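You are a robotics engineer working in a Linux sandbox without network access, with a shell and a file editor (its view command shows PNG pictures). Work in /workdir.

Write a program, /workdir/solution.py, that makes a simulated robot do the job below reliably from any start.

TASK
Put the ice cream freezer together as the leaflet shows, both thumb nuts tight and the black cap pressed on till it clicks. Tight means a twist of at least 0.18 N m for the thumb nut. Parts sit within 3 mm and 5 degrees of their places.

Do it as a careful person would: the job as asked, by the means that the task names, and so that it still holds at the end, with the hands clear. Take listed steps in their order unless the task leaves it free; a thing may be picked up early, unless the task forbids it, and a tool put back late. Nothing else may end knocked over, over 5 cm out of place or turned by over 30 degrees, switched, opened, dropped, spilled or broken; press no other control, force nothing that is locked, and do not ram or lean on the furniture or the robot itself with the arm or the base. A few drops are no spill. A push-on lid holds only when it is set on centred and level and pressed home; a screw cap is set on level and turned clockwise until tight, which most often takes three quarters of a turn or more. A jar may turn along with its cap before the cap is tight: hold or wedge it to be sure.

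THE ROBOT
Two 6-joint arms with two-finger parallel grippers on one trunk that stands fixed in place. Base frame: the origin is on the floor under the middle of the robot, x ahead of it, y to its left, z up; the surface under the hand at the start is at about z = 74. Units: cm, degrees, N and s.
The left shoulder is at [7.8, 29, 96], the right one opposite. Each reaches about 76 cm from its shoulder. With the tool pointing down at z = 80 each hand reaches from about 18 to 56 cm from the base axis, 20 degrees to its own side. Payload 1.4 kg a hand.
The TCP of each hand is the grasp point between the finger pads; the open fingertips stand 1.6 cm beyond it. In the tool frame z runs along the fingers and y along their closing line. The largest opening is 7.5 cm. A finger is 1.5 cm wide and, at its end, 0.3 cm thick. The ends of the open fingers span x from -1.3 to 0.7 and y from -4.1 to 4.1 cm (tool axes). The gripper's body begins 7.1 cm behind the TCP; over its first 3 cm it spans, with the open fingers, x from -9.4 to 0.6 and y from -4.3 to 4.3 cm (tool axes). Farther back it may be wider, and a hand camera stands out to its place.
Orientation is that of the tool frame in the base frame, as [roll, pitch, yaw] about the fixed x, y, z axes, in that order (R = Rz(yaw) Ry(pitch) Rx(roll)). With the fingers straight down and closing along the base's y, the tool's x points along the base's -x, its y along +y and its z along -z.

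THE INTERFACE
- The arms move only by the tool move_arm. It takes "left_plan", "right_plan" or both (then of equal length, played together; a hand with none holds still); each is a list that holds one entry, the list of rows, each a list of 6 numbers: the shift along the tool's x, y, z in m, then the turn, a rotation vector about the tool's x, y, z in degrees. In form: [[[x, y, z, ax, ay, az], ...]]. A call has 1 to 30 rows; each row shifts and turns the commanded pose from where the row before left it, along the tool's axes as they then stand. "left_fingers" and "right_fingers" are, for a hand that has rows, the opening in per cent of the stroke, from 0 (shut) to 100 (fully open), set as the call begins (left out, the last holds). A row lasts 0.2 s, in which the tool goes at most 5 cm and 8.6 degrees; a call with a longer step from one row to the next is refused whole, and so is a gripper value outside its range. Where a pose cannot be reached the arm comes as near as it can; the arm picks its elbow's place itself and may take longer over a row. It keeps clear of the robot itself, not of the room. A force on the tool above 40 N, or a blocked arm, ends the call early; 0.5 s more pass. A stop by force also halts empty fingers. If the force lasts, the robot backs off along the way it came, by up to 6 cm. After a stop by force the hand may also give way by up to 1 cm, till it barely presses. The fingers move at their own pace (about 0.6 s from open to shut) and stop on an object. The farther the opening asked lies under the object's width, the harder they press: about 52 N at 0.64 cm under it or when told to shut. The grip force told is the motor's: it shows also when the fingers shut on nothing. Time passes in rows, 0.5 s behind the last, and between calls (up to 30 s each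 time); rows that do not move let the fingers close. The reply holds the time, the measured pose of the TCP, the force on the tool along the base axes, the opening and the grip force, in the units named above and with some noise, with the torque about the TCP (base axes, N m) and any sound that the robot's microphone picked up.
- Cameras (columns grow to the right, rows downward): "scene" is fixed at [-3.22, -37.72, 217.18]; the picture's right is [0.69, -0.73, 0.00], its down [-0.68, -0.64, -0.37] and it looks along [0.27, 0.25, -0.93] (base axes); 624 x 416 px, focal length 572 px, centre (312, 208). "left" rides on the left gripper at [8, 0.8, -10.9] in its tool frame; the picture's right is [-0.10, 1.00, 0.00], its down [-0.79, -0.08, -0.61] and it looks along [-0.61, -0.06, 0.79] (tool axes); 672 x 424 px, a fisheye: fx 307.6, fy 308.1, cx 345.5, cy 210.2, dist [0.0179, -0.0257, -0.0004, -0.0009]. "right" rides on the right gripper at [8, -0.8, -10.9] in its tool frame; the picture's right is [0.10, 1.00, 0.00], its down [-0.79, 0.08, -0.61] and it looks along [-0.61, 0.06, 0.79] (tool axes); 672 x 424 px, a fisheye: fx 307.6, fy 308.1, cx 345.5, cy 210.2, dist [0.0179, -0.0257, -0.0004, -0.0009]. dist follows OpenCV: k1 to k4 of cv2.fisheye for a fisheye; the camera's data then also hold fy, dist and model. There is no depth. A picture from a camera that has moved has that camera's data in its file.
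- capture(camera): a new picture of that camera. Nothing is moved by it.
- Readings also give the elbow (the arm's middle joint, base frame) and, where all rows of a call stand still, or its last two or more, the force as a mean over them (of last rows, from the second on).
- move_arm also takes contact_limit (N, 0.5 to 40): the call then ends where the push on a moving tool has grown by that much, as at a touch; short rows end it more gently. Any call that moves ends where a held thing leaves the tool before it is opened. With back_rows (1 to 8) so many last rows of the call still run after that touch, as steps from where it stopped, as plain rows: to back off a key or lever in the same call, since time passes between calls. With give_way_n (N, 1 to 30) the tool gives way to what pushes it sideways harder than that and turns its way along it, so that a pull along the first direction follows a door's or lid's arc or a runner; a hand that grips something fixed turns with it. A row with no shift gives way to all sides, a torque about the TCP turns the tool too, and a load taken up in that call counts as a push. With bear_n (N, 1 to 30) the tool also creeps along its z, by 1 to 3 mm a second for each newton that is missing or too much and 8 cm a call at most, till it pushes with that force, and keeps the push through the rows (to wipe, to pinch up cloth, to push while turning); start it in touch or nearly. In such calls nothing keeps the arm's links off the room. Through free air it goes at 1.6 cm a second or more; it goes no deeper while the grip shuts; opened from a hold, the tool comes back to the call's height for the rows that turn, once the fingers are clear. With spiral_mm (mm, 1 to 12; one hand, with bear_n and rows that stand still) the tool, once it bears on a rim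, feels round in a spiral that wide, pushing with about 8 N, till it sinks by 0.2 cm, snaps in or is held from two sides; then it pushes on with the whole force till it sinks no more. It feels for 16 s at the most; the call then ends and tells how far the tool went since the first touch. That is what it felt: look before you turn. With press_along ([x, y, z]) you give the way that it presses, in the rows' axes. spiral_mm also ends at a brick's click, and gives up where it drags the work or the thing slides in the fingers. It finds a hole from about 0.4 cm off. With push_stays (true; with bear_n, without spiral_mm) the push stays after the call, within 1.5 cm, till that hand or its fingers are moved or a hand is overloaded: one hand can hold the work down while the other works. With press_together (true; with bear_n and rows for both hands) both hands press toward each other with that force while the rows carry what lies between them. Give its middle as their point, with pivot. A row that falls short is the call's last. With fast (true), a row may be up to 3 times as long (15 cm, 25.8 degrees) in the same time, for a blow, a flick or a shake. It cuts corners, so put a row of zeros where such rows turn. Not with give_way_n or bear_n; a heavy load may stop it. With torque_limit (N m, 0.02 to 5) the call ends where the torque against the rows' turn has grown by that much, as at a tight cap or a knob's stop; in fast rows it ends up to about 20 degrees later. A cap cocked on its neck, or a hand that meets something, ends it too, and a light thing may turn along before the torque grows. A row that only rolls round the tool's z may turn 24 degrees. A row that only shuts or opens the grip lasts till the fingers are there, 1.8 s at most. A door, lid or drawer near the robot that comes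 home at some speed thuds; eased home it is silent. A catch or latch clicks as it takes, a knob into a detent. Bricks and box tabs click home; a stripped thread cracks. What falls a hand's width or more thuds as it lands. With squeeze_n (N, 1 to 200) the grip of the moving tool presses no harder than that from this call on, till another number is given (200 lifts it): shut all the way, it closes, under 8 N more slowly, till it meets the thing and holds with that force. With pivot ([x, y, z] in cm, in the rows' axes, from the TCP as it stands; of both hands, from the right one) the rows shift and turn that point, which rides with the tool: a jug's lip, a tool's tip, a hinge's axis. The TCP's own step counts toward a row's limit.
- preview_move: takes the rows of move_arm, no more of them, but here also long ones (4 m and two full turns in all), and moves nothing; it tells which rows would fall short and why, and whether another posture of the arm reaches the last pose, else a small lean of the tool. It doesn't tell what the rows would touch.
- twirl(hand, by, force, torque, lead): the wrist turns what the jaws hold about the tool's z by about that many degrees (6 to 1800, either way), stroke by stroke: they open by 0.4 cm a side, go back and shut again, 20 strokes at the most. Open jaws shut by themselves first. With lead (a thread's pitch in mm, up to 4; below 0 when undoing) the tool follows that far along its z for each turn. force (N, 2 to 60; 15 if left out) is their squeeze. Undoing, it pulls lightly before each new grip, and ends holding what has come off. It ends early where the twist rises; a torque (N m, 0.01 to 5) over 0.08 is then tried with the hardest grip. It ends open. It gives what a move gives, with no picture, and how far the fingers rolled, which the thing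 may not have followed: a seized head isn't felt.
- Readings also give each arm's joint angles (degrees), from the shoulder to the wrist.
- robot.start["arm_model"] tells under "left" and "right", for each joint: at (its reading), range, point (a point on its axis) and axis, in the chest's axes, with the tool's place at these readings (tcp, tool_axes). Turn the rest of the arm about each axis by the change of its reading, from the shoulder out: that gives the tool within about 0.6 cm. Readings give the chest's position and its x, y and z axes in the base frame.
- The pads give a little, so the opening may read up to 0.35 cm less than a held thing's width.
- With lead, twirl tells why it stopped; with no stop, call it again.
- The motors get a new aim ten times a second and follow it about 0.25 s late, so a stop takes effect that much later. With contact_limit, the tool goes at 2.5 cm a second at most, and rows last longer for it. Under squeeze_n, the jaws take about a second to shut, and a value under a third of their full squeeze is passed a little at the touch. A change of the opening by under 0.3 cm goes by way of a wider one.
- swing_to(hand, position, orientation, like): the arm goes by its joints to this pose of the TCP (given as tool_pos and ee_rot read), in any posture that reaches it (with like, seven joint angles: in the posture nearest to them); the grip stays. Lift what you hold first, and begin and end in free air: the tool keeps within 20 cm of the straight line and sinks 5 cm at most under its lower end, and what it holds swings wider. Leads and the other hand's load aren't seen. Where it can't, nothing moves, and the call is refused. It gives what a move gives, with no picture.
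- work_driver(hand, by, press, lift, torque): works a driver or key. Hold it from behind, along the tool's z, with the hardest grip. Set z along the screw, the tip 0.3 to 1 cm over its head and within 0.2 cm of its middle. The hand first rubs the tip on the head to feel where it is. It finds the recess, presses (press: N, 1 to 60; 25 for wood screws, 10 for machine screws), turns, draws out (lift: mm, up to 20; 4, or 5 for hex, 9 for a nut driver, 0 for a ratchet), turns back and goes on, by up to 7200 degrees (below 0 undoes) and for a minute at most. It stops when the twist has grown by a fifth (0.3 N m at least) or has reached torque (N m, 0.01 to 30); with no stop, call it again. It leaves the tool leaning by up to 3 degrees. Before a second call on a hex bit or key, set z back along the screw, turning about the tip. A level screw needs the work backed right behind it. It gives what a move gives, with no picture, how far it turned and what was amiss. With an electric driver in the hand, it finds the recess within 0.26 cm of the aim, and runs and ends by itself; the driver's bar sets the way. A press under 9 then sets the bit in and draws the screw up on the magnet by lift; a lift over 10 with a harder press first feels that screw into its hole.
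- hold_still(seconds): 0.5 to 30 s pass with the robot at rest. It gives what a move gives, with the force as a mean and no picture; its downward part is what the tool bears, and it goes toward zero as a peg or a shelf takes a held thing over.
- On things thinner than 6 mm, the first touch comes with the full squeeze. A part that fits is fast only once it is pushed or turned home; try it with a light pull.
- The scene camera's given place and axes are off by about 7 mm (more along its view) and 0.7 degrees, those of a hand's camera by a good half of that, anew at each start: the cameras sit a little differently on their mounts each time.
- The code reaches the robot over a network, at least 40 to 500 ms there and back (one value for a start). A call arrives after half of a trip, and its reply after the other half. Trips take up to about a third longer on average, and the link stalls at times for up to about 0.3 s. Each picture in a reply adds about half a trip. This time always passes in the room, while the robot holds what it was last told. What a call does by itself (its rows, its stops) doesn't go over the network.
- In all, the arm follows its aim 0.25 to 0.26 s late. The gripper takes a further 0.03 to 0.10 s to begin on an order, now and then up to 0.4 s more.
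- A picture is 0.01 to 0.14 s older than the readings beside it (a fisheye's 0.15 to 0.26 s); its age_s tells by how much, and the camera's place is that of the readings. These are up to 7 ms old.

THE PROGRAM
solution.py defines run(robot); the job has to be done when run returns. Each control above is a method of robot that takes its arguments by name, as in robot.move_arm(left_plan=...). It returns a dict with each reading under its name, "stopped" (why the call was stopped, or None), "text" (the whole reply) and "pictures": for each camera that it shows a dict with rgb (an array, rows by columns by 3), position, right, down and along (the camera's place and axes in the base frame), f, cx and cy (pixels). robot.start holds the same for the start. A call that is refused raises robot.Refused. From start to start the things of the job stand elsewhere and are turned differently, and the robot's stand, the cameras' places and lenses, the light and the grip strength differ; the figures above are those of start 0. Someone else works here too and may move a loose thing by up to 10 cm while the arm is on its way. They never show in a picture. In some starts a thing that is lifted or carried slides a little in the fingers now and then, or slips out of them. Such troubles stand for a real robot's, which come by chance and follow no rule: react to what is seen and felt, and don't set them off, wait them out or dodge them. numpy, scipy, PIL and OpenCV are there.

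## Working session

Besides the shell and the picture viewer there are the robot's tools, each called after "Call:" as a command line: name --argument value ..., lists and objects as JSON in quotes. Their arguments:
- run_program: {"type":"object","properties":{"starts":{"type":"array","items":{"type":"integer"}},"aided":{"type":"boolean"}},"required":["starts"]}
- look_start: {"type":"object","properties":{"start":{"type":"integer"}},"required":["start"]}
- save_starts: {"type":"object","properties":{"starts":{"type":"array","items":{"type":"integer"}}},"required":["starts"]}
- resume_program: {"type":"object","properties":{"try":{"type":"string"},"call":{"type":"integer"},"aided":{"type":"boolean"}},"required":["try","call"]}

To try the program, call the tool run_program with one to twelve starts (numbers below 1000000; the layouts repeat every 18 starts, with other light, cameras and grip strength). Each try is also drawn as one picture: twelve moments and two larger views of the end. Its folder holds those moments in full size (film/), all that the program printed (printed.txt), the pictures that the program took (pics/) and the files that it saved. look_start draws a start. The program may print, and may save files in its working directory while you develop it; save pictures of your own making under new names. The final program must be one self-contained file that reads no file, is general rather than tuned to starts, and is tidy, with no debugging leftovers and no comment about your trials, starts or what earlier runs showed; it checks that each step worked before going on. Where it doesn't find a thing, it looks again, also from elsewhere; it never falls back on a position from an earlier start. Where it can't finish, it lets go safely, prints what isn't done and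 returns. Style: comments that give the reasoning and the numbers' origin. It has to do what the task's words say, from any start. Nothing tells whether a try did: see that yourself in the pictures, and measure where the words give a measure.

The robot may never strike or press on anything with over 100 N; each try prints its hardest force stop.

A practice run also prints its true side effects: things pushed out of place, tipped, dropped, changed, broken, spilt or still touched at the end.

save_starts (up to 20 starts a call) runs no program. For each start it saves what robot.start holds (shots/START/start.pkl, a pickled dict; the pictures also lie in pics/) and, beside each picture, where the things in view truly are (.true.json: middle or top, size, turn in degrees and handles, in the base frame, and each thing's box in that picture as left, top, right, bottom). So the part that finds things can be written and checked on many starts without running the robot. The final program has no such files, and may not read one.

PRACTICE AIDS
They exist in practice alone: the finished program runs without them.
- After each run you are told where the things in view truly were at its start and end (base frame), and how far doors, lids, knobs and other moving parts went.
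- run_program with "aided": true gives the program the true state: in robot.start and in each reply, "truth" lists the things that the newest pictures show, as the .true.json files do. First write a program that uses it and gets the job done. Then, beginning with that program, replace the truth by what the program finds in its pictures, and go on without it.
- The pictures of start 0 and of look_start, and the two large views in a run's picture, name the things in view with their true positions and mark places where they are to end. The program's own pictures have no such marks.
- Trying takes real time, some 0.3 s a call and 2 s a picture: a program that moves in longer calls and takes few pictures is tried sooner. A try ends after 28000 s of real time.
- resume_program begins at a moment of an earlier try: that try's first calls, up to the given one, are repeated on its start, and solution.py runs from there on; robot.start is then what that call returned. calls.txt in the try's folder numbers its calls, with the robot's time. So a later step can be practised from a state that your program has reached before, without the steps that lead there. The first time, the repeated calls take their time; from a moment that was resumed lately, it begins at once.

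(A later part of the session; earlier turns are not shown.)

```bash
cd /workdir && cat src/belief.py src/parts.py src/arm.py
```

```text
class Belief:
    """One Kalman filter over the arms' errors, the cameras' mounts and the parts' poses. It keeps
    what they have in common, so that a part seen beside the pail is known well against the pail
    even while both are known poorly in the room."""

    def __init__(self):
        self.P, self.members = np.zeros((0, 0)), []

    def claim(self, member, spread):
        n = len(self.P)
        self.P = np.pad(self.P, (0, len(spread)))
        self.P[n:, n:] = np.diag(np.square(spread))
        self.members.append(member)
        return slice(n, len(self.P))

    def loosen(self, slot, spread, axes=None):
        root = np.diag(spread) if axes is None else adjoint(axes) * spread
        self.P[slot, slot] += root @ root.T

    def forget(self, slot, spread):
        self.P[slot], self.P[:, slot] = 0, 0
        self.loosen(slot, spread)

    def against(self, thing, other):
        """Rates of the thing's motion (in its own axes) as seen from the other, or from the room."""
        return adjoint(inv(thing.pose())) @ (thing.rates() - (other.rates() if other else 0))

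    def covariance(self, H):
        return H @ self.P @ H.T + 1e-9 * np.eye(len(H))

    def settle(self, H, motion, information):
        """Takes in a finding that moved the best guess of H x by motion, with that information."""
        S, PH = self.covariance(H), self.P @ H.T
        change = PH @ np.linalg.solve(S, motion)
        self.P -= PH @ np.linalg.solve(np.eye(len(H)) + information @ S, information) @ PH.T
        self.P = (self.P + self.P.T) / 2
        for member in self.members:
            member.absorb(change[member.slot])

    def measure(self, H, value, spread):
        S, noise = self.covariance(H), np.diag(np.square(spread))
        self.settle(H, S @ np.linalg.solve(S + noise, value), np.linalg.inv(noise))


class Thing:
    """Something with an estimated pose on its holder: an arm, another thing, or (None) the room."""

    def __init__(self, belief, name, mesh, holder=None, local=np.eye(4), spread=np.zeros(6)):
        self.belief, self.name, self.mesh, self.holder, self.local = belief, name, mesh, holder, local
        self.slot = belief.claim(self, spread)

    def pose(self):
        return self.holder.pose() @ self.local if self.holder else self.local

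    def rates(self):
        """Its motion in the room's axes per unit of each of the filter's unknowns."""
        J = self.holder.rates() if self.holder else np.zeros((6, len(self.belief.P)))
        J[:, self.slot] += adjoint(self.pose())
        return J

    def absorb(self, change):
        self.local = self.local @ nudge(change)

    def put(self, holder, local, spread):
        """Starts afresh from this pose."""
        self.holder, self.local = holder, local
        self.belief.forget(self.slot, spread)

    def pass_to(self, holder):
        """From now on it moves with this holder."""
        A = np.eye(len(self.belief.P))
        A[self.slot] = self.belief.against(self, holder)
        self.belief.P = A @ self.belief.P @ A.T
        self.holder, self.local = holder, inv(holder.pose()) @ self.pose() if holder else self.pose()

    def loosen(self, spread, axes=None):
        """It may have moved by spread, in its own axes or in these (given in the room's)."""
        self.belief.loosen(self.slot, spread, None if axes is None else inv(self.pose()) @ axes)

    def expect(self, other, T, spread):
        """Takes in that it lies at the pose T (room axes) against the other, within spread."""
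        self.belief.measure(self.belief.against(self, other), motion_of(inv(self.pose()) @ T), spread)
TABLE = 74.0


def mark(radius, height, paint, sides=16, phase=0.0, at=(0, 0, 0)):
    """The mouth of a hole in a level face."""
    return lathe([(radius + 0.03, height + 0.003, paint), (radius, height + 0.003, 'hole'), (0, height + 0.003, 'hole')], sides, phase, at)


def around(pieces, count):
    return [placed(piece, upright((0, 0, 0), 360 * i / count)) for i in range(count) for piece in pieces]


# The parts, measured from close pictures. Each has its origin under its axis and z up.
FLOOR, RIM, EAR, STUD, STUD_TOP = 1.2, 13.0, 14.3, 9.9, 15.9
PAIL = Mesh(
    lathe([(0, 0, 'green'), (7.6, 0, 'green'), (7.75, 1.92, 'hoop'), (7.82, 2.82, 'green'), (8.37, 9.96, 'hoop'),
           (8.44, 10.87, 'green'), (8.61, RIM, 'green'), (7.7, RIM, 'green'), (6.77, FLOOR, 'wood'), (0, FLOOR, 'wood')], 16),
    lathe([(5, FLOOR, 'iron'), (5, 2.3, 'iron'), (4.08, 2.3, 'iron'), (4.08, FLOOR, 'iron')], 32),
    *around([solid([(x, y, z) for y in (-1.3, 1.3) for x, z in ((8.3, EAR), (11.3, EAR), (11.3, 13.48), (8.27, 9.47))], 'iron'),
             lathe([(0.28, EAR, 'tin'), (0.28, 15.82, 'tin'), (0.2, STUD_TOP, 'tin'), (0, STUD_TOP, 'tin')], 12, at=(STUD, 0, 0))], 2))
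CANISTER = Mesh(lathe([(0, 0, 'tin'), (4, 0, 'tin'), (4, 11.19, 'tin'), (3.7, 11.19, 'tin'), (3.7, 0.4, 'tin'), (0, 0.4, 'tin')], 40))
DASHER = Mesh(
    lathe([(0, 0.1, 'iron'), (0.5, 0.1, 'iron'), (0.5, 13.65, 'iron'), (0, 13.65, 'iron')], 16),
    block((-0.345, 0.345), (-0.345, 0.345), (13.65, 14.83), 'iron'),
    lathe([(0.27, 14.83, 'iron'), (0.27, 15.68, 'iron'), (0.17, 15.8, 'iron'), (0, 15.8, 'iron')], 12),
    *around([block((2.62, 3.47), (-0.275, 0.275), (0.9, 9.26), 'wood'), block((0.3, 3.4), (-0.225, 0.225), (0, 0.88), 'iron'),
             block((0.3, 2.62), (-0.16, 0.16), (4.38, 5.08), 'iron'), block((0.3, 2.62), (-0.16, 0.16), (8.39, 9.09), 'iron')], 4))
LID = Mesh(lathe([(0, 0, 'tin'), (3.6, 0, 'tin'), (3.6, 0.58, 'tin'), (4.26, 0.58, 'tin'), (4.26, 0.84, 'tin'), (1.6, 0.84, 'tin'),
                  (1.6, 2.3, 'tin'), (0.57, 2.3, 'hole'), (0, 2.3, 'hole')], 40))
BRIDGE = Mesh(block((-11.28, 11.28), (-1.51, 1.51), (0, 0.76), 'red'), mark(0.59, 0.76, 'red'),
              *around([mark(0.38, 0.76, 'red', at=(STUD, 0, 0)), block((-7, 7), (1.45, 1.51), (0.76, 0.86), 'red')], 2))
REST = Mesh(block((-7, 7), (-0.6, 0.6), (0, 0.5), 'wood'), *around([block((6, 7), (-2.5, 2.5), (0, 1.2), 'wood')], 2))
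CRANK = Mesh(
    block((-1.1, 1.1), (-1.1, 1.1), (0, 1.2), 'red'), mark(0.555, 1.2, 'red', 4, 45), block((1.1, 6.73), (-0.66, 0.66), (0.04, 0.63), 'red'),
    lathe([(0.57, 0.63, 'wood'), (0.81, 2, 'wood'), (1.085, 3.35, 'wood'), (0.95, 4.6, 'wood'), (0.77, 4.92, 'wood'), (0, 4.92, 'wood')], 20, at=(5.79, 0, 0)))
NUT = Mesh(lathe([(0, 0, 'hole'), (0.36, 0, 'brass'), (0.85, 0, 'brass'), (0.85, 0.4, 'brass'), (1.4, 0.4, 'brass'), (1.4, 1.49, 'brass'),
                  (0.32, 1.49, 'hole'), (0, 1.49, 'hole')], 12))
CAP = Mesh(lathe([(0, 0, 'black'), (0.94, 0, 'black'), (0.935, 1.1, 'black'), (0.85, 1.5, 'black'), (0.42, 1.78, 'black'), (0, 1.8, 'black')]))


def finger_pieces(width, tip=1.25):
    """The two fingers at this opening, in tool axes: cross-sections measured from the hand's camera."""
    sections = ((-7.2, 0.3, 2.42, -9.2, 1), (-5.4, 0.3, 2.42, -6.4, 1), (-1.42, 0.08, 0.75, -2.9, 0.65), (tip, 0, 0.27, -0.58, 0.27))
    return [loft([[(x, side * (width / 2 + y), z) for x, y in ((0.655, inner), (0.655, outer), (back, back_outer), (back, inner))[::side]]
                  for z, inner, outer, back, back_outer in sections], 'black') for side in (-1, 1)]


PALM = block((-9.4, 0.7), (-5, 5), (-11, -6.6), 'black')
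WRIST = [lathe([(0, -24, 'black'), (3.3, -24, 'black'), (3.3, -11, 'black'), (0, -11, 'black')], 8, at=(-4.4, 0, 0)),
         block((6.8, 10.4), (-2.2, 2.2), (-13.4, -9.9), 'black'), block((-1.5, 7), (-1.2, 1.2), (-12.6, -11.2), 'black')]
class Arm:
    """One arm. Its readings come from the motors; the true joint angles differ from them by an
    offset, a sag under the hand's weight, play in the gears and a small wobble, and its foot sits
    a little askew. All of that is estimated."""

    def __init__(self, rig, side):
        self.rig, self.side, belief = rig, side, rig.belief
        start = rig.robot.start
        self.chain = Chain(start['arm_model'][side], np.array(start['chest position']))
        self.foot = Thing(belief, side + ' foot', None, None, pose(self.chain.base), doubt(0.7, (0.9, 0.9, 0)))
        self.slot = belief.claim(self, np.r_[1.2, 1, 1, 2.5, 2.5, 2.5, np.repeat([0.25, 0.03, WOBBLE], 6)])
        self.errors = np.r_[np.zeros(6), SAG, PLAY, np.zeros(6)]
        self.play, self.q, self.width, self.halted = np.zeros(6), None, None, False
        self.hand = Thing(belief, side + ' hand', None, self)
        self.read(start)
        self.aim, self.bias, self.way = self.reading, np.zeros(6), np.zeros(6)
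        self.mount = inv(self.reading) @ View(start['pictures'][side]).pose
        self.camera = Thing(belief, side + ' camera', None, self, self.mount, doubt(0.6, 0.35))

    def read(self, reply):
        side = self.side
        self.reading = pose(reply[side + '_tool_pos'], Rotation.from_euler('xyz', reply[side + '_ee_rot'], degrees=True).as_matrix())
        self.force, self.torque = np.array(reply[side + '_contact_force']), np.array(reply[side + '_ft_torque'])
        self.grip = reply[side + '_gripper_force']
        if self.width != reply[side + '_gripper_width']:
            self.width = reply[side + '_gripper_width']
            self.fingers = Mesh(*finger_pieces(self.width), PALM)
            self.hand.mesh = Mesh(*finger_pieces(self.width), PALM, *WRIST)
        # The pose is told more finely than the joint angles, so these are worked back from it.
        told, q = np.array(reply[side + '_joint angles'])[self.chain.used], self.chain.inverse(self.reading)
        q = told if q is None or np.abs(q - told).max() > 1 else q
        travel = np.zeros(6) if self.q is None else q - self.q
        travel = np.sign(travel) * np.maximum(np.abs(travel) - 0.06, 0)  # less the readings' noise
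        self.q, self.play = q, np.clip(self.play - travel / 0.15, -1, 1)
        keep = np.r_[np.ones(18), np.exp(-np.abs(travel) / 0.7)]
        belief = self.rig.belief
        self.errors *= keep
        belief.P[self.slot] *= keep[:, None]
        belief.P[:, self.slot] *= keep
        belief.loosen(self.slot, np.r_[0.01 * np.sqrt(np.abs(travel)), np.zeros(12), WOBBLE * np.sqrt(1 - keep[18:] ** 2)])
        self.absorb(0)

    def basis(self, q):
        """The joints' errors (degrees) per unit of each unknown."""
        T, points, axes = self.chain.links(q)
        lever = np.sum(axes * np.cross(apply(T, [-3.5, 0, -9.5]) - points, -Z), axis=1)
        return np.hstack([np.eye(6), np.diag(lever / 30), np.diag(self.play), np.eye(6)])

    def absorb(self, change):
        self.errors += change
        B = self.basis(self.q)
        self.skew = self.foot.pose() @ pose(-self.chain.base)
        T, points, axes = self.chain.links(self.q + B @ self.errors)
        self.true = self.skew @ T
        self.screws = adjoint(self.skew) @ np.radians(np.vstack([np.cross(points, axes).T, axes.T])) @ B

    def pose(self):
        return self.true

    def rates(self):
        J = self.foot.rates()
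        J[:, self.slot] = self.screws
        return J

    def pose_at(self, q):
        """Where the tool truly is at these readings."""
        return self.skew @ self.chain.forward(q + self.basis(q) @ self.errors)

    def joints_for(self, T):
        """The readings at which the tool is truly at T, or None."""
        q = self.chain.inverse(inv(self.skew) @ T)
        return None if q is None else q - self.basis(q - self.errors[:6]) @ self.errors

    def slack(self, T):
        """How many degrees the pose keeps from the nearest joint limit (below 0: out of reach)."""
        q = self.chain.inverse(inv(self.skew) @ T)
        if q is None:
            return -90.0
        q = q - self.errors[:6]
        # The elbow is straight at 14 degrees; near that the arm cannot be steered outward.
        return min(np.min(q - self.chain.low), np.min(self.chain.high - q), (q[2] - 22) / 2)

    def send(self, aims, fingers=None, **options):
        """Plays these commanded poses, a row each, or more where the step is too long for one."""
        if fingers is not None:
            options[self.side + '_fingers'] = float(np.clip(100 * fingers / 7.5, 0, 100))
        rows = []
        for T in aims:
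            far, angle = gap(self.aim, T)
            count, start = int(max(1, np.ceil(far / 4.8), np.ceil(angle / 8.4))), self.aim
            for i in range(count):
                goal = between(start, T, (i + 1) / count)
                step, self.aim = inv(self.aim) @ goal, goal
                rows.append([float(v) for v in (*step[:3, 3] / 100, *rotvec(step))])
        for first in range(0, len(rows), 30):
            reply = self.rig.call('move_arm', **{self.side + '_plan': [rows[first:first + 30]]}, **options)
            self.halted = bool(reply['stopped']) or any('out of reach' in key for key in reply)
            if self.halted:
                self.aim = self.reading
                break
        return reply

    def follow(self, path, rest=2, free=True, **options):
        """Takes the joints through these readings. Friction makes each joint trail its command by
        a dead band, so the command leads by that much in the way the joint goes. What is left
        over at the end of a free move (the load, a command that a stop has shifted) is learnt."""
        aims, last, way = [], self.q, self.way.copy()
        for q in path:
            way, last = np.clip(way + (q - last) / 0.12, -1, 1), q
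            aims.append(self.chain.forward(q + self.bias + DEAD_BAND * way))
        reply = self.send(aims + aims[-1:] * rest, **options)
        self.way = way
        if free and not self.halted:
            self.bias = self.bias + 0.6 * np.clip(path[-1] - self.q, -1.5, 1.5) * np.abs(way)
        return reply

    def line(self, poses, pace):
        """The readings along straight lines through these true poses, pace cm apart at most."""
        path, last = [], self.pose()
        for T in poses:
            far, angle = gap(last, T)
            count = int(max(1, np.ceil(far / pace), np.ceil(angle / min(6, 2 * pace + 2))))
            path += [self.joints_for(between(last, T, (i + 1) / count)) for i in range(count)]
            last = T
        return path

    def glide(self, *poses, pace=3.0, **options):
        return self.follow(self.line(poses, pace), **options)

    def swing(self, T):
        goal = self.chain.forward(self.joints_for(T))
        self.rig.call('swing_to', hand=self.side, position=goal[:3, 3].tolist(),
                      orientation=Rotation.from_matrix(goal[:3, :3]).as_euler('xyz', degrees=True).tolist())
        self.aim = goal


DEAD_BAND = np.array([0.26, 0.8, 0.35, 0.42, 0.42, 0.35])  # degrees, from slow sweeps of each joint
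# Fitted to camera poses all over the table: degrees per 30 cm of the hand's lever, and half the play.
SAG, PLAY = np.array([0, 0.35, 0, 0.9, 1.1, 0.1]), np.array([0.14, 0.04, 0, 0, 0.06, 0.04])
WOBBLE = 0.08  # degrees that a joint may lie off after a move, beyond what is modelled


class Rig:
    """The robot, with both arms and what is known of them."""

    def __init__(self, robot):
        self.robot, self.belief, self.parts = robot, Belief(), []
        self.left, self.right = self.arms = [Arm(self, 'left'), Arm(self, 'right')]

    def call(self, name, **arguments):
        reply = getattr(self.robot, name)(**arguments)
        for arm in self.arms:
            arm.read(reply)
        return reply

    def other(self, arm):
        return self.arms[arm is self.left]

    def view(self, arm, picture=None):
        """A picture from the arm's camera, with the hand's own fingers masked out."""
        view = View(picture or self.robot.capture(camera=arm.side)['pictures'][arm.side])
        view.arm, view.whole = arm, view.free
        view.free = view.free * (cv2.dilate(shadow(view, arm.fingers, inv(arm.camera.local)), np.ones((7, 7), np.uint8)) == 0)
        return view

    def hiders(self, view, thing):
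        """What may stand between the camera and the thing, as (mesh, pose in the camera)."""
        C = inv(view.arm.camera.pose())
        T = C @ thing.pose()
        middle = apply(T, thing.mesh.middle)
        found = []
        for other in [self.other(view.arm).hand, *self.parts]:
            if other is not thing and getattr(other, 'seen', True):
                U = C @ other.pose()
                m = apply(U, other.mesh.middle)
                along = np.clip(m @ unit(middle), 0, np.linalg.norm(middle))
                if np.linalg.norm(m - along * unit(middle)) < other.mesh.radius + thing.mesh.radius:
                    found.append((other.mesh, U))
        return found

    def sight(self, view, thing, jumps=(), need=0.55):
        """Looks for the thing where it is believed to be, and takes in what the picture shows. jumps:
        covariances of sudden moves that it may have made; one counts if it explains the picture
        clearly better. Gives the fit; its 'good' tells whether the thing was there."""
        camera = view.arm.camera
        H = self.belief.against(thing, camera)
        T, S, others = inv(camera.pose()) @ thing.pose(), self.belief.covariance(H), self.hiders(view, thing)
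        fit, leap = Fit(view, thing.mesh, T, S, others), 0
        for jump in jumps:
            if fit.support > 0.85 and fit.surprise < 3:
                break
            wide = Fit(view, thing.mesh, T, S + jump, others)
            if wide.support > fit.support + 0.06 or (fit.surprise > 4.5 and wide.support > fit.support - 0.02):
                fit, leap = wide, jump
        fit.good, fit.leapt = fit.support >= need and fit.surprise < 6, np.any(leap)
        if fit.good:
            self.belief.P[thing.slot, thing.slot] += leap
            self.belief.settle(H, fit.motion, fit.information)
        return fit

    def calibrate(self, view):
        """The fingers' outline in the camera's own picture tells how it sits on its mount."""
        arm, free = view.arm, view.free
        view.free, view.maps = view.whole.copy(), {}
        view.free[285:] = 0  # lower down the picture shows the palm, which is modelled only roughly
        H = self.belief.against(arm.hand, arm.camera)
        fit = Fit(view, arm.fingers, inv(arm.camera.local), self.belief.covariance(H), rims_only=True)
        if fit.support > 0.5:
            self.belief.settle(H, fit.motion, fit.information)
        view.free, view.maps = free, {}
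        return fit
```

```bash
cd /workdir && cat src/plan.py src/kinds.py src/job.py
```

```text
TRUNK_FRONT, TRUNK_TOP = 13.5, 97.0  # the arms refuse to bring a hand closer to their stand


@lru_cache
def hand_dots(width):
    """Points on the hand at this opening, and the room that each should keep: errors of
    pose and of steering grow with the distance from the fingertips."""
    fingers = Mesh(*finger_pieces(width, tip=1.6))
    fine, coarse = fingers.dots(0.4), np.vstack([fingers.cloud, Mesh(PALM, *WRIST).dots(1.4)])
    dots = np.vstack([fine[fine[:, 2] > -1.5], coarse[coarse[:, 2] <= -1.5]])
    return dots, np.minimum(0.2 + 0.22 * (1.6 - dots[:, 2]), 1.6)


def distances(points, obstacles, most):
    """From each point to the table, the robot's trunk or the obstacles (mesh, pose), up to most."""
    trunk = np.maximum(points[:, 0] - TRUNK_FRONT, points[:, 2] - TRUNK_TOP)
    least = np.minimum(np.minimum(points[:, 2] - TABLE, trunk), most)
    for mesh, T in obstacles:
        local = apply(inv(T), points)
        near = np.all(np.abs(local - mesh.middle) < mesh.half + most, axis=1)
        if near.any():
            least[near] = np.minimum(least[near], mesh.tree.query(local[near], distance_upper_bound=most)[0])
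    return least


def hand_room(T, width, obstacles):
    """The share, up to 1, that the hand at T keeps of the room that it should."""
    dots, margins = hand_dots(round(width, 1))
    return min(1, np.min(distances(apply(T, dots), obstacles, 1.6) / margins))


def outward(arm, point):
    return np.degrees(np.arctan2(*(point - arm.chain.base)[1::-1]))


def pinch(point, floor, overlap, yaw, lean, cant=0.0):
    """The tool pose that pinches an upright thing at point (x, y), with the fingertips down to
    the height floor and the middle of the pads' overlap on that point."""
    R = rot(heading(yaw) * cant) @ hand_down(yaw, lean)
    tips = np.array([(0.655, 0, 1.6), (-0.58, 0, 1.6)]) @ R.T
    middle = R @ [0.1 - 0.25 * overlap * np.cos(np.radians(lean)) ** 2 * (overlap > 1.5), 0, 1.6 - overlap / 2]
    return pose([point[0] - middle[0], point[1] - middle[1], floor - tips[:, 2].min()], R)


def raised(arm, T, height, blend, load):
    """A pose that the arm reaches, up and back from T, with the lowest of the load's points (tool
    axes) at the height. blend: 0 goes straight up, 1 back along the fingers."""
    back = unit((1 - blend) * Z - blend * T[:3, 2])
    away = heading(outward(arm, T[:3, 3]))
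    for extra in np.arange(0, 12):
        for inward in (1, -1):  # far out the hand must lean more and draw in, near the trunk the opposite
            U = shifted(turned(T, np.cross(away, Z) * 4 * extra * inward, T[:3, 3]), -away * extra * inward)
            U = shifted(U, back * max(0, height - apply(U, load)[:, 2].min()) / back[2])
            if arm.slack(U) > 4 and hand_room(U, 7.5, []) > 0.9:
                return U
    return None


def joint_path(arm, start, poses):
    """Readings through these true poses, straight in the joints' angles, so within reach all along."""
    path = [start]
    for T in poses:
        first, last = path[-1], arm.joints_for(T)
        count = int(np.abs((last - first) / [4, 4, 4.5, 5, 5.5, 7]).max()) + 1
        path += [first + (last - first) * (i + 1) / count for i in range(count)]
    return path[1:]
class Kind:
    """How a sort of part is gripped and set in its place.

    width: across the grip. floor: the fingertips' height on it. overlap: how much of it the pads cover.
    grips: (point, the hand's yaw on it, cost). turns: how many yaws of it are alike.
    seat: its height in the pail when home. gates: the heights at which it meets something that it
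    must be in line with, each with the play (cm) that there is."""

    def __init__(self, mesh, width, floor, overlap, grips, turns, seat, gates, cants=(0,)):
        self.mesh, self.width, self.floor, self.overlap = mesh, width, floor, overlap
        self.grips, self.turns, self.seat, self.gates, self.cants = grips, turns, seat, gates, cants
        self.alike = [upright((0, 0, 0), 360 * i / turns) for i in range(turns)]


MIDDLE, ROUND = [((0, 0), 0, 0)], 24
KINDS = {
    'pail': Kind(PAIL, 0, 0, 0, [], 2, 0, []),
    # Wider than the jaws open, so it is taken by its wall.
    'canister': Kind(CANISTER, 0.5, 9.2, 2.0, [((0, y), 0, 0) for y in (-3.85, 3.85)], ROUND, FLOOR, [('pail', RIM, 0.8), ('pail', 2.4, 0.08)]),
    'dasher': Kind(DASHER, 1.0, 11.2, 2.4, [((0, 0), yaw, 0) for yaw in range(0, 90, 15)], 4, FLOOR + 0.4, [('canister', 11.2, 0.1)]),
    'lid': Kind(LID, 3.2, 1.12, 1.2, MIDDLE, ROUND, FLOOR + 11.2 - 0.6, [('dasher', 15.8, 0.1), ('canister', 11.2, 0.08)]),
    'bridge': Kind(BRIDGE, 3.04, -0.3, 1.2, [((x, 0), 0, abs(x) / 4) for x in (-4.5, -2.8, 0, 3.4, 4.5)], 2, EAR, [('dasher', 15.8, 0.12), ('pail', STUD_TOP, 0.07)], (0, -7, 7, -14, 14)),
    'nut': Kind(NUT, 2.7, 0.45, 1.05, [((0, 0), 15, 0)], 12, EAR + 0.8, [('pail', STUD_TOP, 0.06)]),
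    'crank': Kind(CRANK, 2.2, 0.22, 1.0, [((0, 0), 0, 0), ((0, 0), 180, 0.7)], 1, 15.25, [('dasher', 15.8, 0.1), ('dasher', 14.83, 0.06)], (0, -7, 7)),
    'cap': Kind(CAP, 1.9, 0.3, 1.2, MIDDLE, ROUND, 16.45, [('dasher', 15.8, 0.06)]),
}


class Part(Thing):
    def __init__(self, belief, name, T, spread):
        self.kind = KINDS[name]
        super().__init__(belief, name, self.kind.mesh, None, T, spread)


def lift_of(kind):
    guide, height, _ = kind.gates[0]
    return KINDS[guide].seat + height + 1.0 - kind.seat
LEANS = (0, 8, 16, 24, 32, 40, 48, 56, -10)
LYING = doubt((0.3, 0.3, 0.02), (0.15, 0.15, 3))


class Trouble(Exception):
    """A step did not work out."""


class Job:
    def __init__(self, rig):
        self.rig, self.belief, self.pail, self.fixtures = rig, rig.belief, None, []

    # Planning

    def obstacles(self, *but):
        return [(p.mesh, p.pose()) for p in self.rig.parts if p not in but and not isinstance(p.holder, Arm)] + self.fixtures

    def held(self, arm):
        return next((p for p in self.rig.parts if p.holder is arm), None)

    def strain(self, arm, T, lift, least=3):
        """A cost for working at this tool pose and up to lift cm above it; inf out of reach."""
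        slack = arm.slack(T)
        if slack > least:
            slack = min(slack, arm.slack(shifted(T, Z * lift)) + 1)
        if slack <= least:
            return np.inf
        q = arm.chain.inverse(inv(arm.skew) @ T)
        return (max(0, 12 - slack) / 6) ** 2 + ((q[4] - 90) / 40) ** 2 + (q[5] / 90) ** 2 + (max(0, 55 - q[2]) / 20) ** 2

    def best_pose(self, arm, choices, lift, width, obstacles, limit=np.inf, sure=1.0):
        """Of the choices (tool pose, cost) the one that is easiest to reach with room for the hand."""
        best, least = None, limit
        for cost, i in sorted((extra + self.strain(arm, T, lift, 3 * sure), i) for i, (T, extra) in enumerate(choices)):
            if cost >= least:
                break
            T = choices[i][0]
            free = hand_room(T, width, obstacles)
            if free > 0.5 * sure:
                free = min(free, *(hand_room(shifted(T, Z * up), width, obstacles) for up in np.arange(1.5, max(2, min(lift, 6)), 2)))
                cost += 20 * (1 - free) ** 2
            if free > 0.5 * sure and cost < least:
                best, least = T, cost
        return best, least

    def plan(self, part, arm, at, goals, lift, limit=np.inf):
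        """The best grip with which the arm can take the part at the pose 'at' and lower it by lift to one
        of the goals (pose, cost). Gives the cost, the tool's pose at the pick and the point gripped."""
        kind, others, best = part.kind, self.obstacles(part), (limit, None, None)
        floor = max(kind.floor, TABLE + 0.25 - at[2, 3])
        grips = [(extra + (lean / 30) ** 2 + (lean < 0) + (cant / 5) ** 2, point, yaw, lean, cant)
                 for point, yaw, extra in kind.grips for lean in LEANS for cant in kind.cants]
        for cost, point, yaw, lean, cant in sorted(grips):
            if cost >= best[0]:
                break
            G = pinch(point, floor, kind.overlap, yaw, lean, cant)
            place, more = self.best_pose(arm, [(T @ G, extra) for T, extra in goals], lift, kind.width + 1.0, others, best[0] - cost)
            if place is not None:
                pick, most = self.best_pose(arm, [(at @ S @ G, 0) for S in kind.alike], 4, kind.width + 2, others, best[0] - cost - more)
                if pick is not None:
                    best = cost + more + most, pick, apply(pick @ inv(G), [*point, floor + kind.overlap / 2])
        return best

    def load(self, arm):
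        """Points (tool axes) of the hand and of what it holds."""
        part = self.held(arm)
        if part is None:
            return hand_dots(7.5)[0][::2]
        return np.vstack([hand_dots(round(arm.width, 1))[0][::2], apply(part.local, part.mesh.cloud)])

    def route(self, arm, goal):
        """Readings of a way to the goal that passes over everything: (up and across, down)."""
        dots = self.load(arm)
        obstacles, start = self.obstacles(), arm.pose()
        top = max(TABLE + 16, *(apply(T, mesh.points)[:, 2].max() for mesh, T in obstacles)) + 2.5
        ends = [distances(apply(T, dots), obstacles, 2.0).min() for T in (start, goal)]
        best = -np.inf, None
        for height, first, last in [(top + up, a, b) for up in (0, 4) for a, b in ((0.3, 0.6), (0, 0.3), (0, 0), (0.6, 0), (0.6, 1), (1, 0.6))]:
            vias = [raised(arm, start, height, first, dots), raised(arm, goal, height, last, dots)]
            if any(T is None for T in vias):
                continue
            across = joint_path(arm, arm.q, vias)
            down = joint_path(arm, across[-1], [goal])
            worst = 0
            for q in across + down:
                T = arm.pose_at(q)
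                need = min(1.8, *(end + 0.15 * gap(T, U)[0] - 0.3 for end, U in zip(ends, (start, goal))))
                worst = min(worst, distances(apply(T, dots), obstacles, 2.0).min() - need)
            if worst > best[0]:
                best = worst, (across, down)
            if worst >= 0:
                break
        if best[0] < -1.2:
            raise Trouble('no clear way for the %s hand' % arm.side)
        return best[1]

    # Moving and looking

    def travel(self, arm, goal, **options):
        across, down = self.route(arm, goal)
        arm.follow(across + down, **options)
        self.check_hold(arm)

    def check_hold(self, arm):
        part = self.held(arm)
        if part and arm.halted:
            arm.send([arm.aim] * 3)
        if part and arm.width < max(0.12, part.kind.width - 0.8):
            part.pass_to(None)
            raise Trouble('the %s left the fingers' % part.name)

    def look(self, arm, *parts):
        """Takes a picture and takes in the pail and these parts. Tells which of them were seen."""
        view = self.rig.view(arm)
        fits = {part: self.rig.sight(view, part, self.jumps(part)) for part in dict.fromkeys((self.pail, *parts))}
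        self.note(view, fits)
        return [fits[part].good for part in parts]

    def jumps(self, part):
        """Covariances of the sudden moves that a part may make. Between the pads it slides and swings
        in their plane; standing, it is pushed over the table or shifts within its play."""
        if isinstance(part.holder, Arm):
            axes = adjoint(pose(part.point, part.local[:3, :3].T))
            return [np.linalg.multi_dot([axes, np.diag(doubt((k, 0.1 * k, k), (3 * k, 10 * k, 5 * k)) ** 2), axes.T]) for k in (0.15, 0.6)]
        return [np.diag(doubt((k, k, 0.02), (0.3, 0.3, 10 * k)) ** 2) for k in (0.25,)]

    def note(self, view, fits):
        pass

    def steer(self, arm, T, tolerance, tries=3, **options):
        for _ in range(tries):
            arm.glide(T, pace=1.2, **options)
            if gap(arm.pose(), T)[0] < tolerance:
                break

    def pick(self, part, arm, tool, point):
        kind = part.kind
        G, point = inv(part.pose()) @ tool, apply(inv(part.pose()), point)
        over = Z * (part.mesh.points[:, 2].max() - kind.floor + 1.5 if part.name != 'crank' else 3.5)
        while arm.slack(shifted(tool, over)) < 2:
            over = over * 0.9
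        self.travel(arm, shifted(tool, over), fingers=min(7.5, kind.width + 3))
        if not self.look(arm, part)[0]:
            raise Trouble('the %s is not where it was' % part.name)
        arm.glide(shifted(part.pose() @ G, Z * 1.0), pace=1.2, fingers=kind.width + 2)
        self.look(arm, part)
        self.steer(arm, part.pose() @ G, 0.13)
        show(arm, 'at grip', part.pose() @ G)
        arm.send([arm.aim] * 2, fingers=0)
        show(arm, 'shut', part.pose() @ G)
        part.pass_to(arm)
        part.loosen(doubt((0.1, 0.3, 0.06), (1.5, 1.5, 3)), pose(apply(part.pose(), point), arm.pose()[:3, :3]))
        part.local = shifted(part.local, -Y * apply(part.local, point)[1])
        part.point = point
        before = part.local
        arm.glide(shifted(arm.pose(), Z * 2.5), pace=1)
        self.check_hold(arm)
        self.look(arm, part)
        show(arm, 'lifted');print('   in hand moved', p6(inv(before) @ part.local))

    def seats(self, part):
        """The poses (with a cost) at which the part is home."""
        kind, P = part.kind, self.pail.pose()
        if part.name == 'nut':
            return [(P @ pose([part.stud, 0, kind.seat]) @ S, 0) for S in kind.alike]
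        if part.name == 'crank':
            return [(P @ upright(Z * kind.seat, yaw), 3.0 * (yaw % 180 == 0)) for yaw in (0, 90, 180, 270)]
        return [(P @ pose(Z * kind.seat) @ S, 0) for S in kind.alike]

    def named(self, name):
        return next(p for p in self.rig.parts if p.name == name)

    def park(self, arm):
        goal = arm.chain.forward(np.array([48 * np.sign(arm.chain.base[1]) * arm.chain.axes[0, 2], 0, 85, 80, 90, 0]))
        if gap(arm.pose(), goal)[0] > 6:
            self.travel(arm, goal)

    def over(self, part, home, guide, height, up):
        """The part's pose, level and turned as at home (pail's axes), up cm over that height on the guide's axis."""
        point = apply(guide.pose(), [*home[:2, 3], height] if guide is self.pail else Z * height)
        return pose(point + Z * up, (self.pail.pose() @ home)[:3, :3])

    def lower(self, part):
        arm, kind = part.holder, part.kind
        G = inv(part.local)
        choices = [(T @ G, extra) for T, extra in self.seats(part)]
        if part.name == 'nut':  # begin with the wrist wound back, for a long first stroke
            choices = [(T, extra + arm.joints_for(T)[5] / 60) for T, extra in choices if arm.slack(T) > 0]
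        tool, _ = self.best_pose(arm, choices, lift_of(kind), kind.width + 1, self.obstacles(self.named('bridge')) if part.name == 'nut' else self.obstacles(), sure=0.2)
        if tool is None:
            raise Trouble('the %s cannot be brought to its place' % part.name)
        home = inv(self.pail.pose()) @ tool @ part.local
        self.travel(arm, shifted(tool, Z * lift_of(kind)))
        for name, height, play in kind.gates:
            self.align(part, home, self.named(name), height, play)
        return home

    def align(self, part, home, guide, height, play):
        """Brings the part in line with the guide, just over that height on it."""
        arm = part.holder
        for attempt in range(5):
            self.look(arm, guide, part)
            T = self.over(part, home, guide, height, 0.35)
            off = part.pose()[:3, 3] - T[:3, 3]
            print('   gate', guide.name, height, 'off', off, rotvec(part.pose() @ inv(T)), 'F', arm.force)
            if np.hypot(*off[:2]) < play + 0.02 * attempt and off[2] < max(0.4, 3 * play) or attempt == 4:
                break
            arm.glide(T @ inv(part.local), pace=1.2)
            self.check_hold(arm)

    def above(self, part, home):
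        return (inv(self.pail.pose()) @ part.pose())[2, 3] - home[2, 3]

    def sink(self, part, home, within=0.2):
        arm = part.holder
        name, height, _ = part.kind.gates[-1]
        for attempt in range(3):
            T = self.over(part, home, self.named(name), height, 0)
            T[2, 3] = max((self.pail.pose() @ home)[2, 3] - 0.4, part.pose()[2, 3] - 1.5 if part.name != 'dasher' else 0)
            tool = T @ inv(part.local)
            if attempt:
                turns = np.linspace(0, 1, 21)[1:]
                arm.glide(*[shifted(tool, heading(720 * t) * 0.2 * attempt * min(1, 2 * t + 0.3)) for t in turns], tool, pace=0.6, free=False)
            else:
                arm.glide(tool, pace=0.5, free=False)
            print('   sunk', attempt, self.above(part, home), 'F', arm.force)
            self.look(arm, part)
            print('   seen', p6(inv(self.pail.pose()) @ part.pose())[:3], tilt_of(part.pose()))
            if self.above(part, home) < within:
                break

    def release(self, part):
        arm = part.holder
        part.pass_to(self.pail)
        part.loosen(doubt((0.08, 0.08, 0.15), 1))
        arm.send([arm.aim] * 2, fingers=part.kind.width + 1.2)
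        arm.glide(shifted(arm.pose(), Z * 3.5), pace=1.2, free=False)
        self.look(arm, part)
        print('   released', part.name, p6(part.local))

    def span(self, arm, T, about, width, obstacles, way):
        """How far the tool can be turned from T about the upright through that point, in the way given."""
        for angle in range(10, 210, 10):
            U = turned(T, Z * way * angle, about)
            if arm.slack(U) < 5 or abs(arm.joints_for(U)[4] - 90) > 60 or hand_room(U, width, obstacles) < 0.7:
                break
        return angle - 10

    def twist(self, arm, T, about, angle, step=8, drop=0.0, **options):
        count = int(np.ceil(abs(angle) / step))
        poses = [shifted(turned(T, Z * angle * (i + 1) / count, about), -Z * drop * (i + 1) / count) for i in range(count)]
        return arm.follow([arm.joints_for(U) for U in poses], **options)
```

```bash
cd /workdir && cat src/devbase.py src/ecommon.py src/e4.py src/e5.py src/e8.py src/e9.py off.py dev.py mont.py z.py
```

```text
import pickle,time,os,traceback,glob
np.set_printoptions(precision=2,suppress=True,linewidth=190)
class Recorder:
    def __init__(s,robot): s.r=robot;s.start=robot.start;s.Refused=robot.Refused;s.log=[('start',{},robot.start)];s.n=0
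    def __getattr__(s,name):
        def f(**kw):
            s.n+=1
            try: r=getattr(s.r,name)(**kw)
            except s.Refused as e: s.log.append((name,kw,str(e)));print('REFUSED',name,e);raise
            s.log.append((name,kw,r));s.last=r
            if name!='capture':
                known=('stopped','text','time','pictures','truth','chest position','chest axes')
                extra={k:v for k,v in r.items() if k not in known and not k.startswith(('left_','right_')) and 'joints allow' not in k}
                if extra or r.get('stopped'): print('   #',s.n,name,r.get('stopped'),extra)
            return r
        return f
    def save(s):
        out=[]
        for n,k,r in s.log:
            if isinstance(r,dict) and r.get('pictures'):
                r=dict(r,pictures={c:dict(p,rgb=cv2.imencode('.png',p['rgb'])[1]) for c,p in r['pictures'].items()})
            out.append((n,k,r))
        pickle.dump(out,open('log.pkl','wb'))
def run_dir(run,start='*'): return glob.glob(f'/workdir/runs/{int(run):03d}_start{start}')[0] if start!='*' else glob.glob(f'/workdir/runs/{int(run):03d}_*')[0]
def load_log(run,start='*'):
    L=pickle.load(open(run_dir(run,start)+'/log.pkl','rb'))
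    for n,k,r in L:
        if isinstance(r,dict):
            for p in (r.get('pictures') or {}).values(): p['rgb']=cv2.imdecode(p['rgb'],1)
    return L
class Replay:
    class Refused(Exception): pass
    def __init__(s,run,start='*'): s.log=load_log(run,start);s.start=s.log[0][2];s.n=0
    def __getattr__(s,name):
        def f(**kw):
            s.n+=1
            if s.n>=len(s.log): raise SystemExit('end of log')
            n,k,r=s.log[s.n]
            if n!=name or k.get('camera')!=kw.get('camera'): raise SystemExit(f'replay differs at {s.n}: {n} {k.get("camera")} vs {name} {kw.get("camera")}')
            if isinstance(r,str): raise s.Refused(r)
            s.last=r;return r
        return f
    def save(s): pass
TN={'pail':'freezer pail','canister':'cream canister','dasher':'dasher','lid':'canister lid','bridge':'bridge','crank':'crank','nut':'thumb nut','cap':'crank cap'}
def true_poses(things,name):
    out=[]
    for t in things:
        if t['name']==TN[name]:
            T=upright([*t['centre'][:2],t['foot_top_z'][0]],t['yaw'])
            out.append(T@pose([-2.9,0,0]) if name=='crank' else T)
    return out
def all_truth(start):
    import json
    T={}
    for c in ['scene','left','right']:
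        for t in json.load(open(f'/workdir/shots/{start%18}/pics/000_{c}.true.json'))['things']: T[(t['name'],tuple(t['centre']))]=t
    return list(T.values())
def start_no(): return int(os.getcwd().split('start')[-1].split('_')[0])
def p6(T): return np.r_[T[:3,3],rotvec(T)]
def overlay(rig,view,things=None,k=2):
    im=cv2.resize(view.rgb[:,:,::-1],None,fx=k,fy=k,interpolation=cv2.INTER_CUBIC)
    for t in things or rig.parts:
        if not getattr(t,'seen',True): continue
        try: o=Outline(view,t.mesh,inv(view.arm.camera.pose())@t.pose(),rig.hiders(view,t))
        except Exception: continue
        for p in o.pixels: cv2.circle(im,tuple(np.round(((p+.5)*k-.5)*4).astype(int)),3,(0,255,255),-1,cv2.LINE_AA,2)
    return im
def viewpose(A,tgt,dist,yaw,lean,roll=0,ray=-0.35):
    Rr=hand_down(yaw,lean,roll);a=np.array([ray,0,np.sqrt(1-ray*ray)])
    return pose(np.array(tgt)-Rr@a*dist-Rr@A.camera.local[:3,3],Rr)
def setup(robot,start,job_class=None,look=True):
    rig=Rig(robot);th=all_truth(start);P={};job=(job_class or DevJob)(rig)
    for name in ['pail','bridge','crank','lid','canister','dasher','nut','cap']:
        for i,T in enumerate(true_poses(th,name)):
            t=Part(rig.belief,name,T,doubt((.1,.1,.02),(.1,.1,.5)));rig.parts.append(t);P[name+('2' if i else '')]=t
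    job.pail=P['pail'];job.fixtures.append((REST,shifted(P['bridge'].pose(),-Z*1.2)));job.P=P
    P['nut'].stud=STUD;P['nut2'].stud=-STUD
    for A in rig.arms if look else []:
        v=rig.view(A,robot.start['pictures'][A.side]);f=rig.calibrate(v)
        see(rig,A,rig.view(A,robot.start['pictures'][A.side]))
    return job,rig,P
def see(rig,A,v=None,only=None):
    v=v or rig.view(A);note(rig,v,{t:rig.sight(v,t) for t in only or rig.parts});return v
def note(rig,v,fits):
    print('  see',rig.robot.n,v.arm.side,', '.join(f'{t.name}{"" if f.good else "!!"} {f.count}:{f.support:.2f}/{f.surprise:.1f}{"J" if f.leapt else ""}' for t,f in fits.items() if f.count))
    cv2.imwrite(f'o{rig.robot.n:03d}_{v.arm.side}.jpg',overlay(rig,v))
class DevJob(Job):
    def note(s,v,fits): note(s.rig,v,fits)
def show(A,t='',T=None):
    print(t,A.side,'#',A.rig.robot.n,'true',A.pose()[:3,3],'' if T is None else f'err {A.pose()[:3,3]-T[:3,3]} {rotvec(A.pose()@inv(T))}','F',A.force,A.torque,'w',A.width,A.grip)
def dump(job,tag):
    rig=job.rig;M=rig.belief.members
    keep=lambda m:{k:(('ref',M.index(v)) if any(v is x for x in M) else v) for k,v in vars(m).items() if k in('errors','play','q','aim','bias','way','mount','local','holder','point','stud','seen','home')}
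    pickle.dump(dict(P=rig.belief.P,members=[keep(m) for m in M],n=rig.robot.n),open(f'state_{tag}.pkl','wb'));print('=== state',tag,'at call',rig.robot.n)
def restore(robot,run,tag,start='*'):
    d=run_dir(run,start);start=int(d.split('start')[-1].split('_')[0]);st=pickle.load(open(f'{d}/state_{tag}.pkl','rb'))
    now=robot.start;robot.start=pickle.load(open(f'/workdir/shots/{start%18}/start.pkl','rb'))
    job,rig,P=setup(robot,start,look=False);M=rig.belief.members
    for m,k in zip(M,st['members']):
        for a,v in k.items(): setattr(m,a,M[v[1]] if isinstance(v,tuple) and v[0]=='ref' else v)
    P['nut'].stud=np.sign(P['nut'].stud)*STUD;P['nut2'].stud=-P['nut'].stud
    rig.belief.P=st['P'];robot.n=st['n']
    for A in rig.arms: A.read(now)
    return job,rig,P
def run(robot):
    import sys
    rec=Recorder(robot);out=sys.stdout;sys.stdout=open('dbg.txt','w',buffering=1)
    try: main(rec,start_no())
    except Exception: traceback.print_exc(file=out);traceback.print_exc(file=sys.stdout)
    finally: rec.save();sys.stdout=out

def tr(robot,*names):
    t=robot.last.get('truth') or []
    if isinstance(t,dict): t=t.get('things',[])
    for x in t:
        if any(TN[n]==x['name'] for n in names): print('      truth',*[v for k,v in x.items() if k not in('size','box')])
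def refind(job,part):
    job.rig.robot.capture(camera='scene');t=job.rig.robot.last.get('truth');t=t['things'] if isinstance(t,dict) else t
    c=true_poses(t,part.name);T=min(c,key=lambda T:gap(T,part.pose())[0]);print('REFIND',part.name,p6(T));part.put(None,T,doubt((.15,.15,.02),(.1,.1,1)))
def fetch(job,part,arms=None):
    for _ in range(3):
        try: return fetch1(job,part,arms)
        except Trouble as e: print('TROUBLE',e);refind(job,part)
def fetch1(job,part,arms=None):
    plans=[(job.plan(part,A,part.pose(),job.seats(part),lift_of(part.kind)),A) for A in arms or job.rig.arms]
    (c,tool,pt),A=min(plans,key=lambda p:p[0][0])
    print('PICK',part.name,A.side,'cost',c,'lean',180-tilt_of(tool),'at',tool[:3,3])
    job.park(job.rig.other(A))
    job.pick(part,A,tool,pt);return A

def carry(job,p,arms=None,tag=None):
    for _ in range(3):
        A=fetch(job,p,arms);tr(job.rig.robot,p.name)
        try: home=job.lower(p);tr(job.rig.robot,p.name,'dasher');return A,home
        except Trouble as e: print('TROUBLE',e);refind(job,p)

def rel(job,A,p,t=''):
    T=inv(job.pail.pose())@p.pose();print(t,'#',job.rig.robot.n,'in pail',T[:3,3],'tilt',round(tilt_of(T),1),'yaw',round(yaw_of(T),1),'F',A.force,A.torque,'w',A.width,A.grip)
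def main(robot,start):
    job,rig,P=setup(robot,start)
    for n in ['canister','dasher','lid','bridge']:
        p=P[n];A,home=carry(job,p);dump(job,n+'_held')
        job.sink(p,home);tr(robot,n)
        job.release(p);tr(robot,n)
        dump(job,n)
    p=P['nut'];A,home=carry(job,p);dump(job,'nut_held')
    job.sink(p,home,0.65);tr(robot,'nut');dump(job,'nut_on')
def main(robot,start):
    job,rig,P=setup(robot,start);rng=np.random.default_rng(start)
    for A in rig.arms:
        job.park(rig.other(A));n=0
        sg=1 if A.side=='left' else -1
        while n<26:
            p=np.array([rng.uniform(25,62),sg*rng.uniform(-15,55),rng.uniform(92,104)])
            T=pose(p,rot(heading(rng.uniform(0,360))*rng.uniform(0,20))@hand_down(outward(A,p)+rng.uniform(-90,90),rng.uniform(-10,40)))
            if A.slack(T)<8 or apply(T,hand_dots(7.5)[0])[:,2].min()<92.5 or hand_room(T,7.5,[])<1 or apply(T,hand_dots(7.5)[0])[:,0].max()>66: continue
            C=inv(T@A.camera.local);v=View(robot.start['pictures'][A.side]);v=rig.view(A,robot.start['pictures'][A.side])
            vis=[q.name for q in rig.parts if v.usable(v.project(apply(C@q.pose(),q.mesh.middle)[None]))[0] and apply(C@q.pose(),q.mesh.middle)[2]>8]
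            if len(vis)<4 or 'pail' not in vis: continue
            try: job.travel(A,T)
            except Trouble: continue
            n+=1
            rig.belief.loosen(A.slot,np.r_[np.ones(6)*.7,np.zeros(18)])
            see(rig,A)
def main(robot,start):
    job,rig,P=setup(robot,start);rng=np.random.default_rng(start)
    T=[('nut',(0,0,1)),('nut2',(0,0,1)),('cap',(0,0,1)),('crank',(1,0,1)),('bridge',(10,0,1)),('bridge',(0,0,1)),('lid',(0,0,1.5)),('dasher',(0,0,14)),('pail',(10,0,15)),('pail',(-10,0,15)),('canister',(0,0,11))]
    for A in rig.arms:
        job.park(rig.other(A))
        for name,pt in T:
            p=apply(P[name].pose(),pt)
            if min(rig.arms,key=lambda a:np.linalg.norm((a.chain.base-p)[:2])) is not A: continue
            n=0
            for k in range(400):
                U=viewpose(A,p+rng.normal(size=3)*[1.2,1.2,0],rng.uniform(15.5,20),outward(A,p)+rng.uniform(-110,110),rng.uniform(-10,55),0,ray=rng.uniform(-.5,-.25))
                if A.slack(U)<8 or distances(apply(U,hand_dots(7.5)[0]),job.obstacles(),3).min()<1.6 or apply(U,hand_dots(7.5)[0])[:,0].max()>66: continue
                try: job.travel(A,U)
                except Trouble: continue
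                see(rig,A);n+=1
                if n>=5: break
def main(robot,start):
    job,rig,P=restore(robot,19,'cap_on',3)
    p=P['cap'];A=rig.right;T=A.pose()
    for d in np.arange(.6,4,.4):
        r=A.glide(shifted(T,-Z*d),pace=.3,free=False);job.look(A,p);rel(job,A,p,f'press {d:.1f}');tr(robot,'cap','crank')
        if r.get('heard'): break
    A.glide(A.pose(),pace=.5,free=False);job.look(A,p);rel(job,A,p,'unloaded');tr(robot,'cap','crank')
    job.release(p);tr(robot,'cap','crank','dasher');dump(job,'done')
    job.park(A);A=rig.left
    for lean,pt in ((0,(40,22)),(30,(55,22))):
        T=pinch(pt,74.0,0.1,outward(A,np.array([*pt,0])),lean);job.travel(A,shifted(T,Z*8),fingers=0);see(rig,A)
        A.glide(shifted(T,Z*2));see(rig,A)
        for d in (-.8,-.4,0,.4,.8,1.2,1.8,2.4,3):
            A.glide(shifted(T,-Z*d),pace=.3,free=False,rest=4);show(A,f'table {d}',T)
            U,pts,ax=A.chain.links(A.q);print('      dq',A.chain.inverse(A.aim)-A.q,'tau',np.sum(ax*(np.cross((U[:3,3]-pts)/100,A.force)+A.torque),axis=1))
        A.glide(shifted(T,Z*3),free=False)
# offline access to a dumped state
from dev import *
exec(src('geom','vis','belief','parts','arm','plan','kinds','job','devbase','ecommon'))
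def offline(run,tag,start='*',offset=0):
    L=load_log(run,start);n=pickle.load(open(run_dir(run,start)+f'/state_{tag}.pkl','rb'))['n']
    class R: pass
    r=R();r.start=[e[2] for e in L[:n-offset+1] if isinstance(e[2],dict) and 'left_tool_pos' in e[2]][-1];r.log=L
    return restore(r,run,tag,start)
import pickle,json,glob,os,sys,time
def src(*names):
    return '\n'.join(open(f'/workdir/src/{n}.py').read() for n in names)
def draw(view,items,k=3,box=None,color=(0,255,255),pad=25,im=None):
    import cv2,numpy as np
    if im is None: im=cv2.resize(view.rgb[:,:,::-1],None,fx=k,fy=k,interpolation=cv2.INTER_CUBIC)
    allp=[]
    for px in items:
        allp.append(px)
        for p in px: cv2.circle(im,tuple(np.round(((p+.5)*k-.5)*4).astype(int)),3,color,-1,cv2.LINE_AA,2)
    if box=='auto':
        P=np.vstack(allp)
        if len(P)==0: return im
        box=[*np.maximum(P.min(0)-pad,0),*(P.max(0)+pad)]
    if box is not None:
        b=(np.array(box)*k).astype(int); im=im[b[1]:b[3],b[0]:b[2]]
    return im
def tile(ims,out,cols,size=None,labels=None):
    import cv2,numpy as np
    if size: ims=[cv2.resize(i,None,fx=min(size[0]/i.shape[1],size[1]/i.shape[0]),fy=min(size[0]/i.shape[1],size[1]/i.shape[0]),interpolation=cv2.INTER_AREA) for i in ims]
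    H=max(i.shape[0] for i in ims);W=max(i.shape[1] for i in ims)
    ims=[np.pad(i,((0,H-i.shape[0]),(0,W-i.shape[1]),(0,0))) for i in ims]
    if labels:
        for i,l in zip(ims,labels): cv2.putText(i,str(l),(3,14),0,0.45,(0,0,0),3);cv2.putText(i,str(l),(3,14),0,0.45,(255,255,255),1)
    while len(ims)%cols: ims.append(np.zeros_like(ims[0]))
    cv2.imwrite(out,np.vstack([np.hstack(ims[i:i+cols]) for i in range(0,len(ims),cols)]))
def grid(view_rgb,box,k):
    import cv2,numpy as np
    x0,y0,x1,y1=box
    im=cv2.resize(np.ascontiguousarray(view_rgb[y0:y1,x0:x1,::-1]),None,fx=k,fy=k,interpolation=cv2.INTER_CUBIC)
    im=(255*(im/255.)**0.6).astype(np.uint8)
    for x in range((x0//20+1)*20,x1,20):
        for y in range((y0//20+1)*20,y1,20): cv2.drawMarker(im,(int((x-x0+.5)*k),int((y-y0+.5)*k)),(0,255,255),0,5,1)
        cv2.putText(im,str(x),(int((x-x0)*k)-12,12),0,0.4,(0,255,255),1)
    for y in range((y0//20+1)*20,y1,20): cv2.putText(im,str(y),(0,int((y-y0)*k)+6),0,0.4,(0,255,255),1)
    return im
import sys,cv2,numpy as np,os,glob
# mont.py out cols scale files...
out,cols,k=sys.argv[1],int(sys.argv[2]),float(sys.argv[3])
ims=[]
for f in sys.argv[4:]:
    im=cv2.imread(f); im=cv2.resize(im,None,fx=k,fy=k,interpolation=cv2.INTER_AREA if k<1 else cv2.INTER_CUBIC)
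    cv2.putText(im,os.path.basename(f)[:-4],(3,14),0,0.5,(0,255,255),1); ims.append(im)
H=max(i.shape[0] for i in ims);W=max(i.shape[1] for i in ims)
ims=[np.pad(i,((0,H-i.shape[0]),(0,W-i.shape[1]),(0,0))) for i in ims]
while len(ims)%cols: ims.append(np.zeros_like(ims[0]))
cv2.imwrite(out,np.vstack([np.hstack(ims[i:i+cols]) for i in range(0,len(ims),cols)]))
# z.py run start out k  call:x0,y0,x1,y1 ...   crops of raw pictures (gamma lifted)
from dev import *
exec(src('geom','devbase'))
L=load_log(sys.argv[1],sys.argv[2]);ims=[];k=float(sys.argv[4])
for a in sys.argv[5:]:
    n,b=a.split(':');x0,y0,x1,y1=map(int,b.split(','));im=list(L[int(n)][2]['pictures'].values())[-1]['rgb'][y0:y1,x0:x1,::-1]
    ims.append((255*(cv2.resize(np.ascontiguousarray(im),None,fx=k,fy=k,interpolation=cv2.INTER_CUBIC)/255.)**.7).astype(np.uint8))
tile(ims,sys.argv[3],min(3,len(ims)),labels=sys.argv[5:])
```

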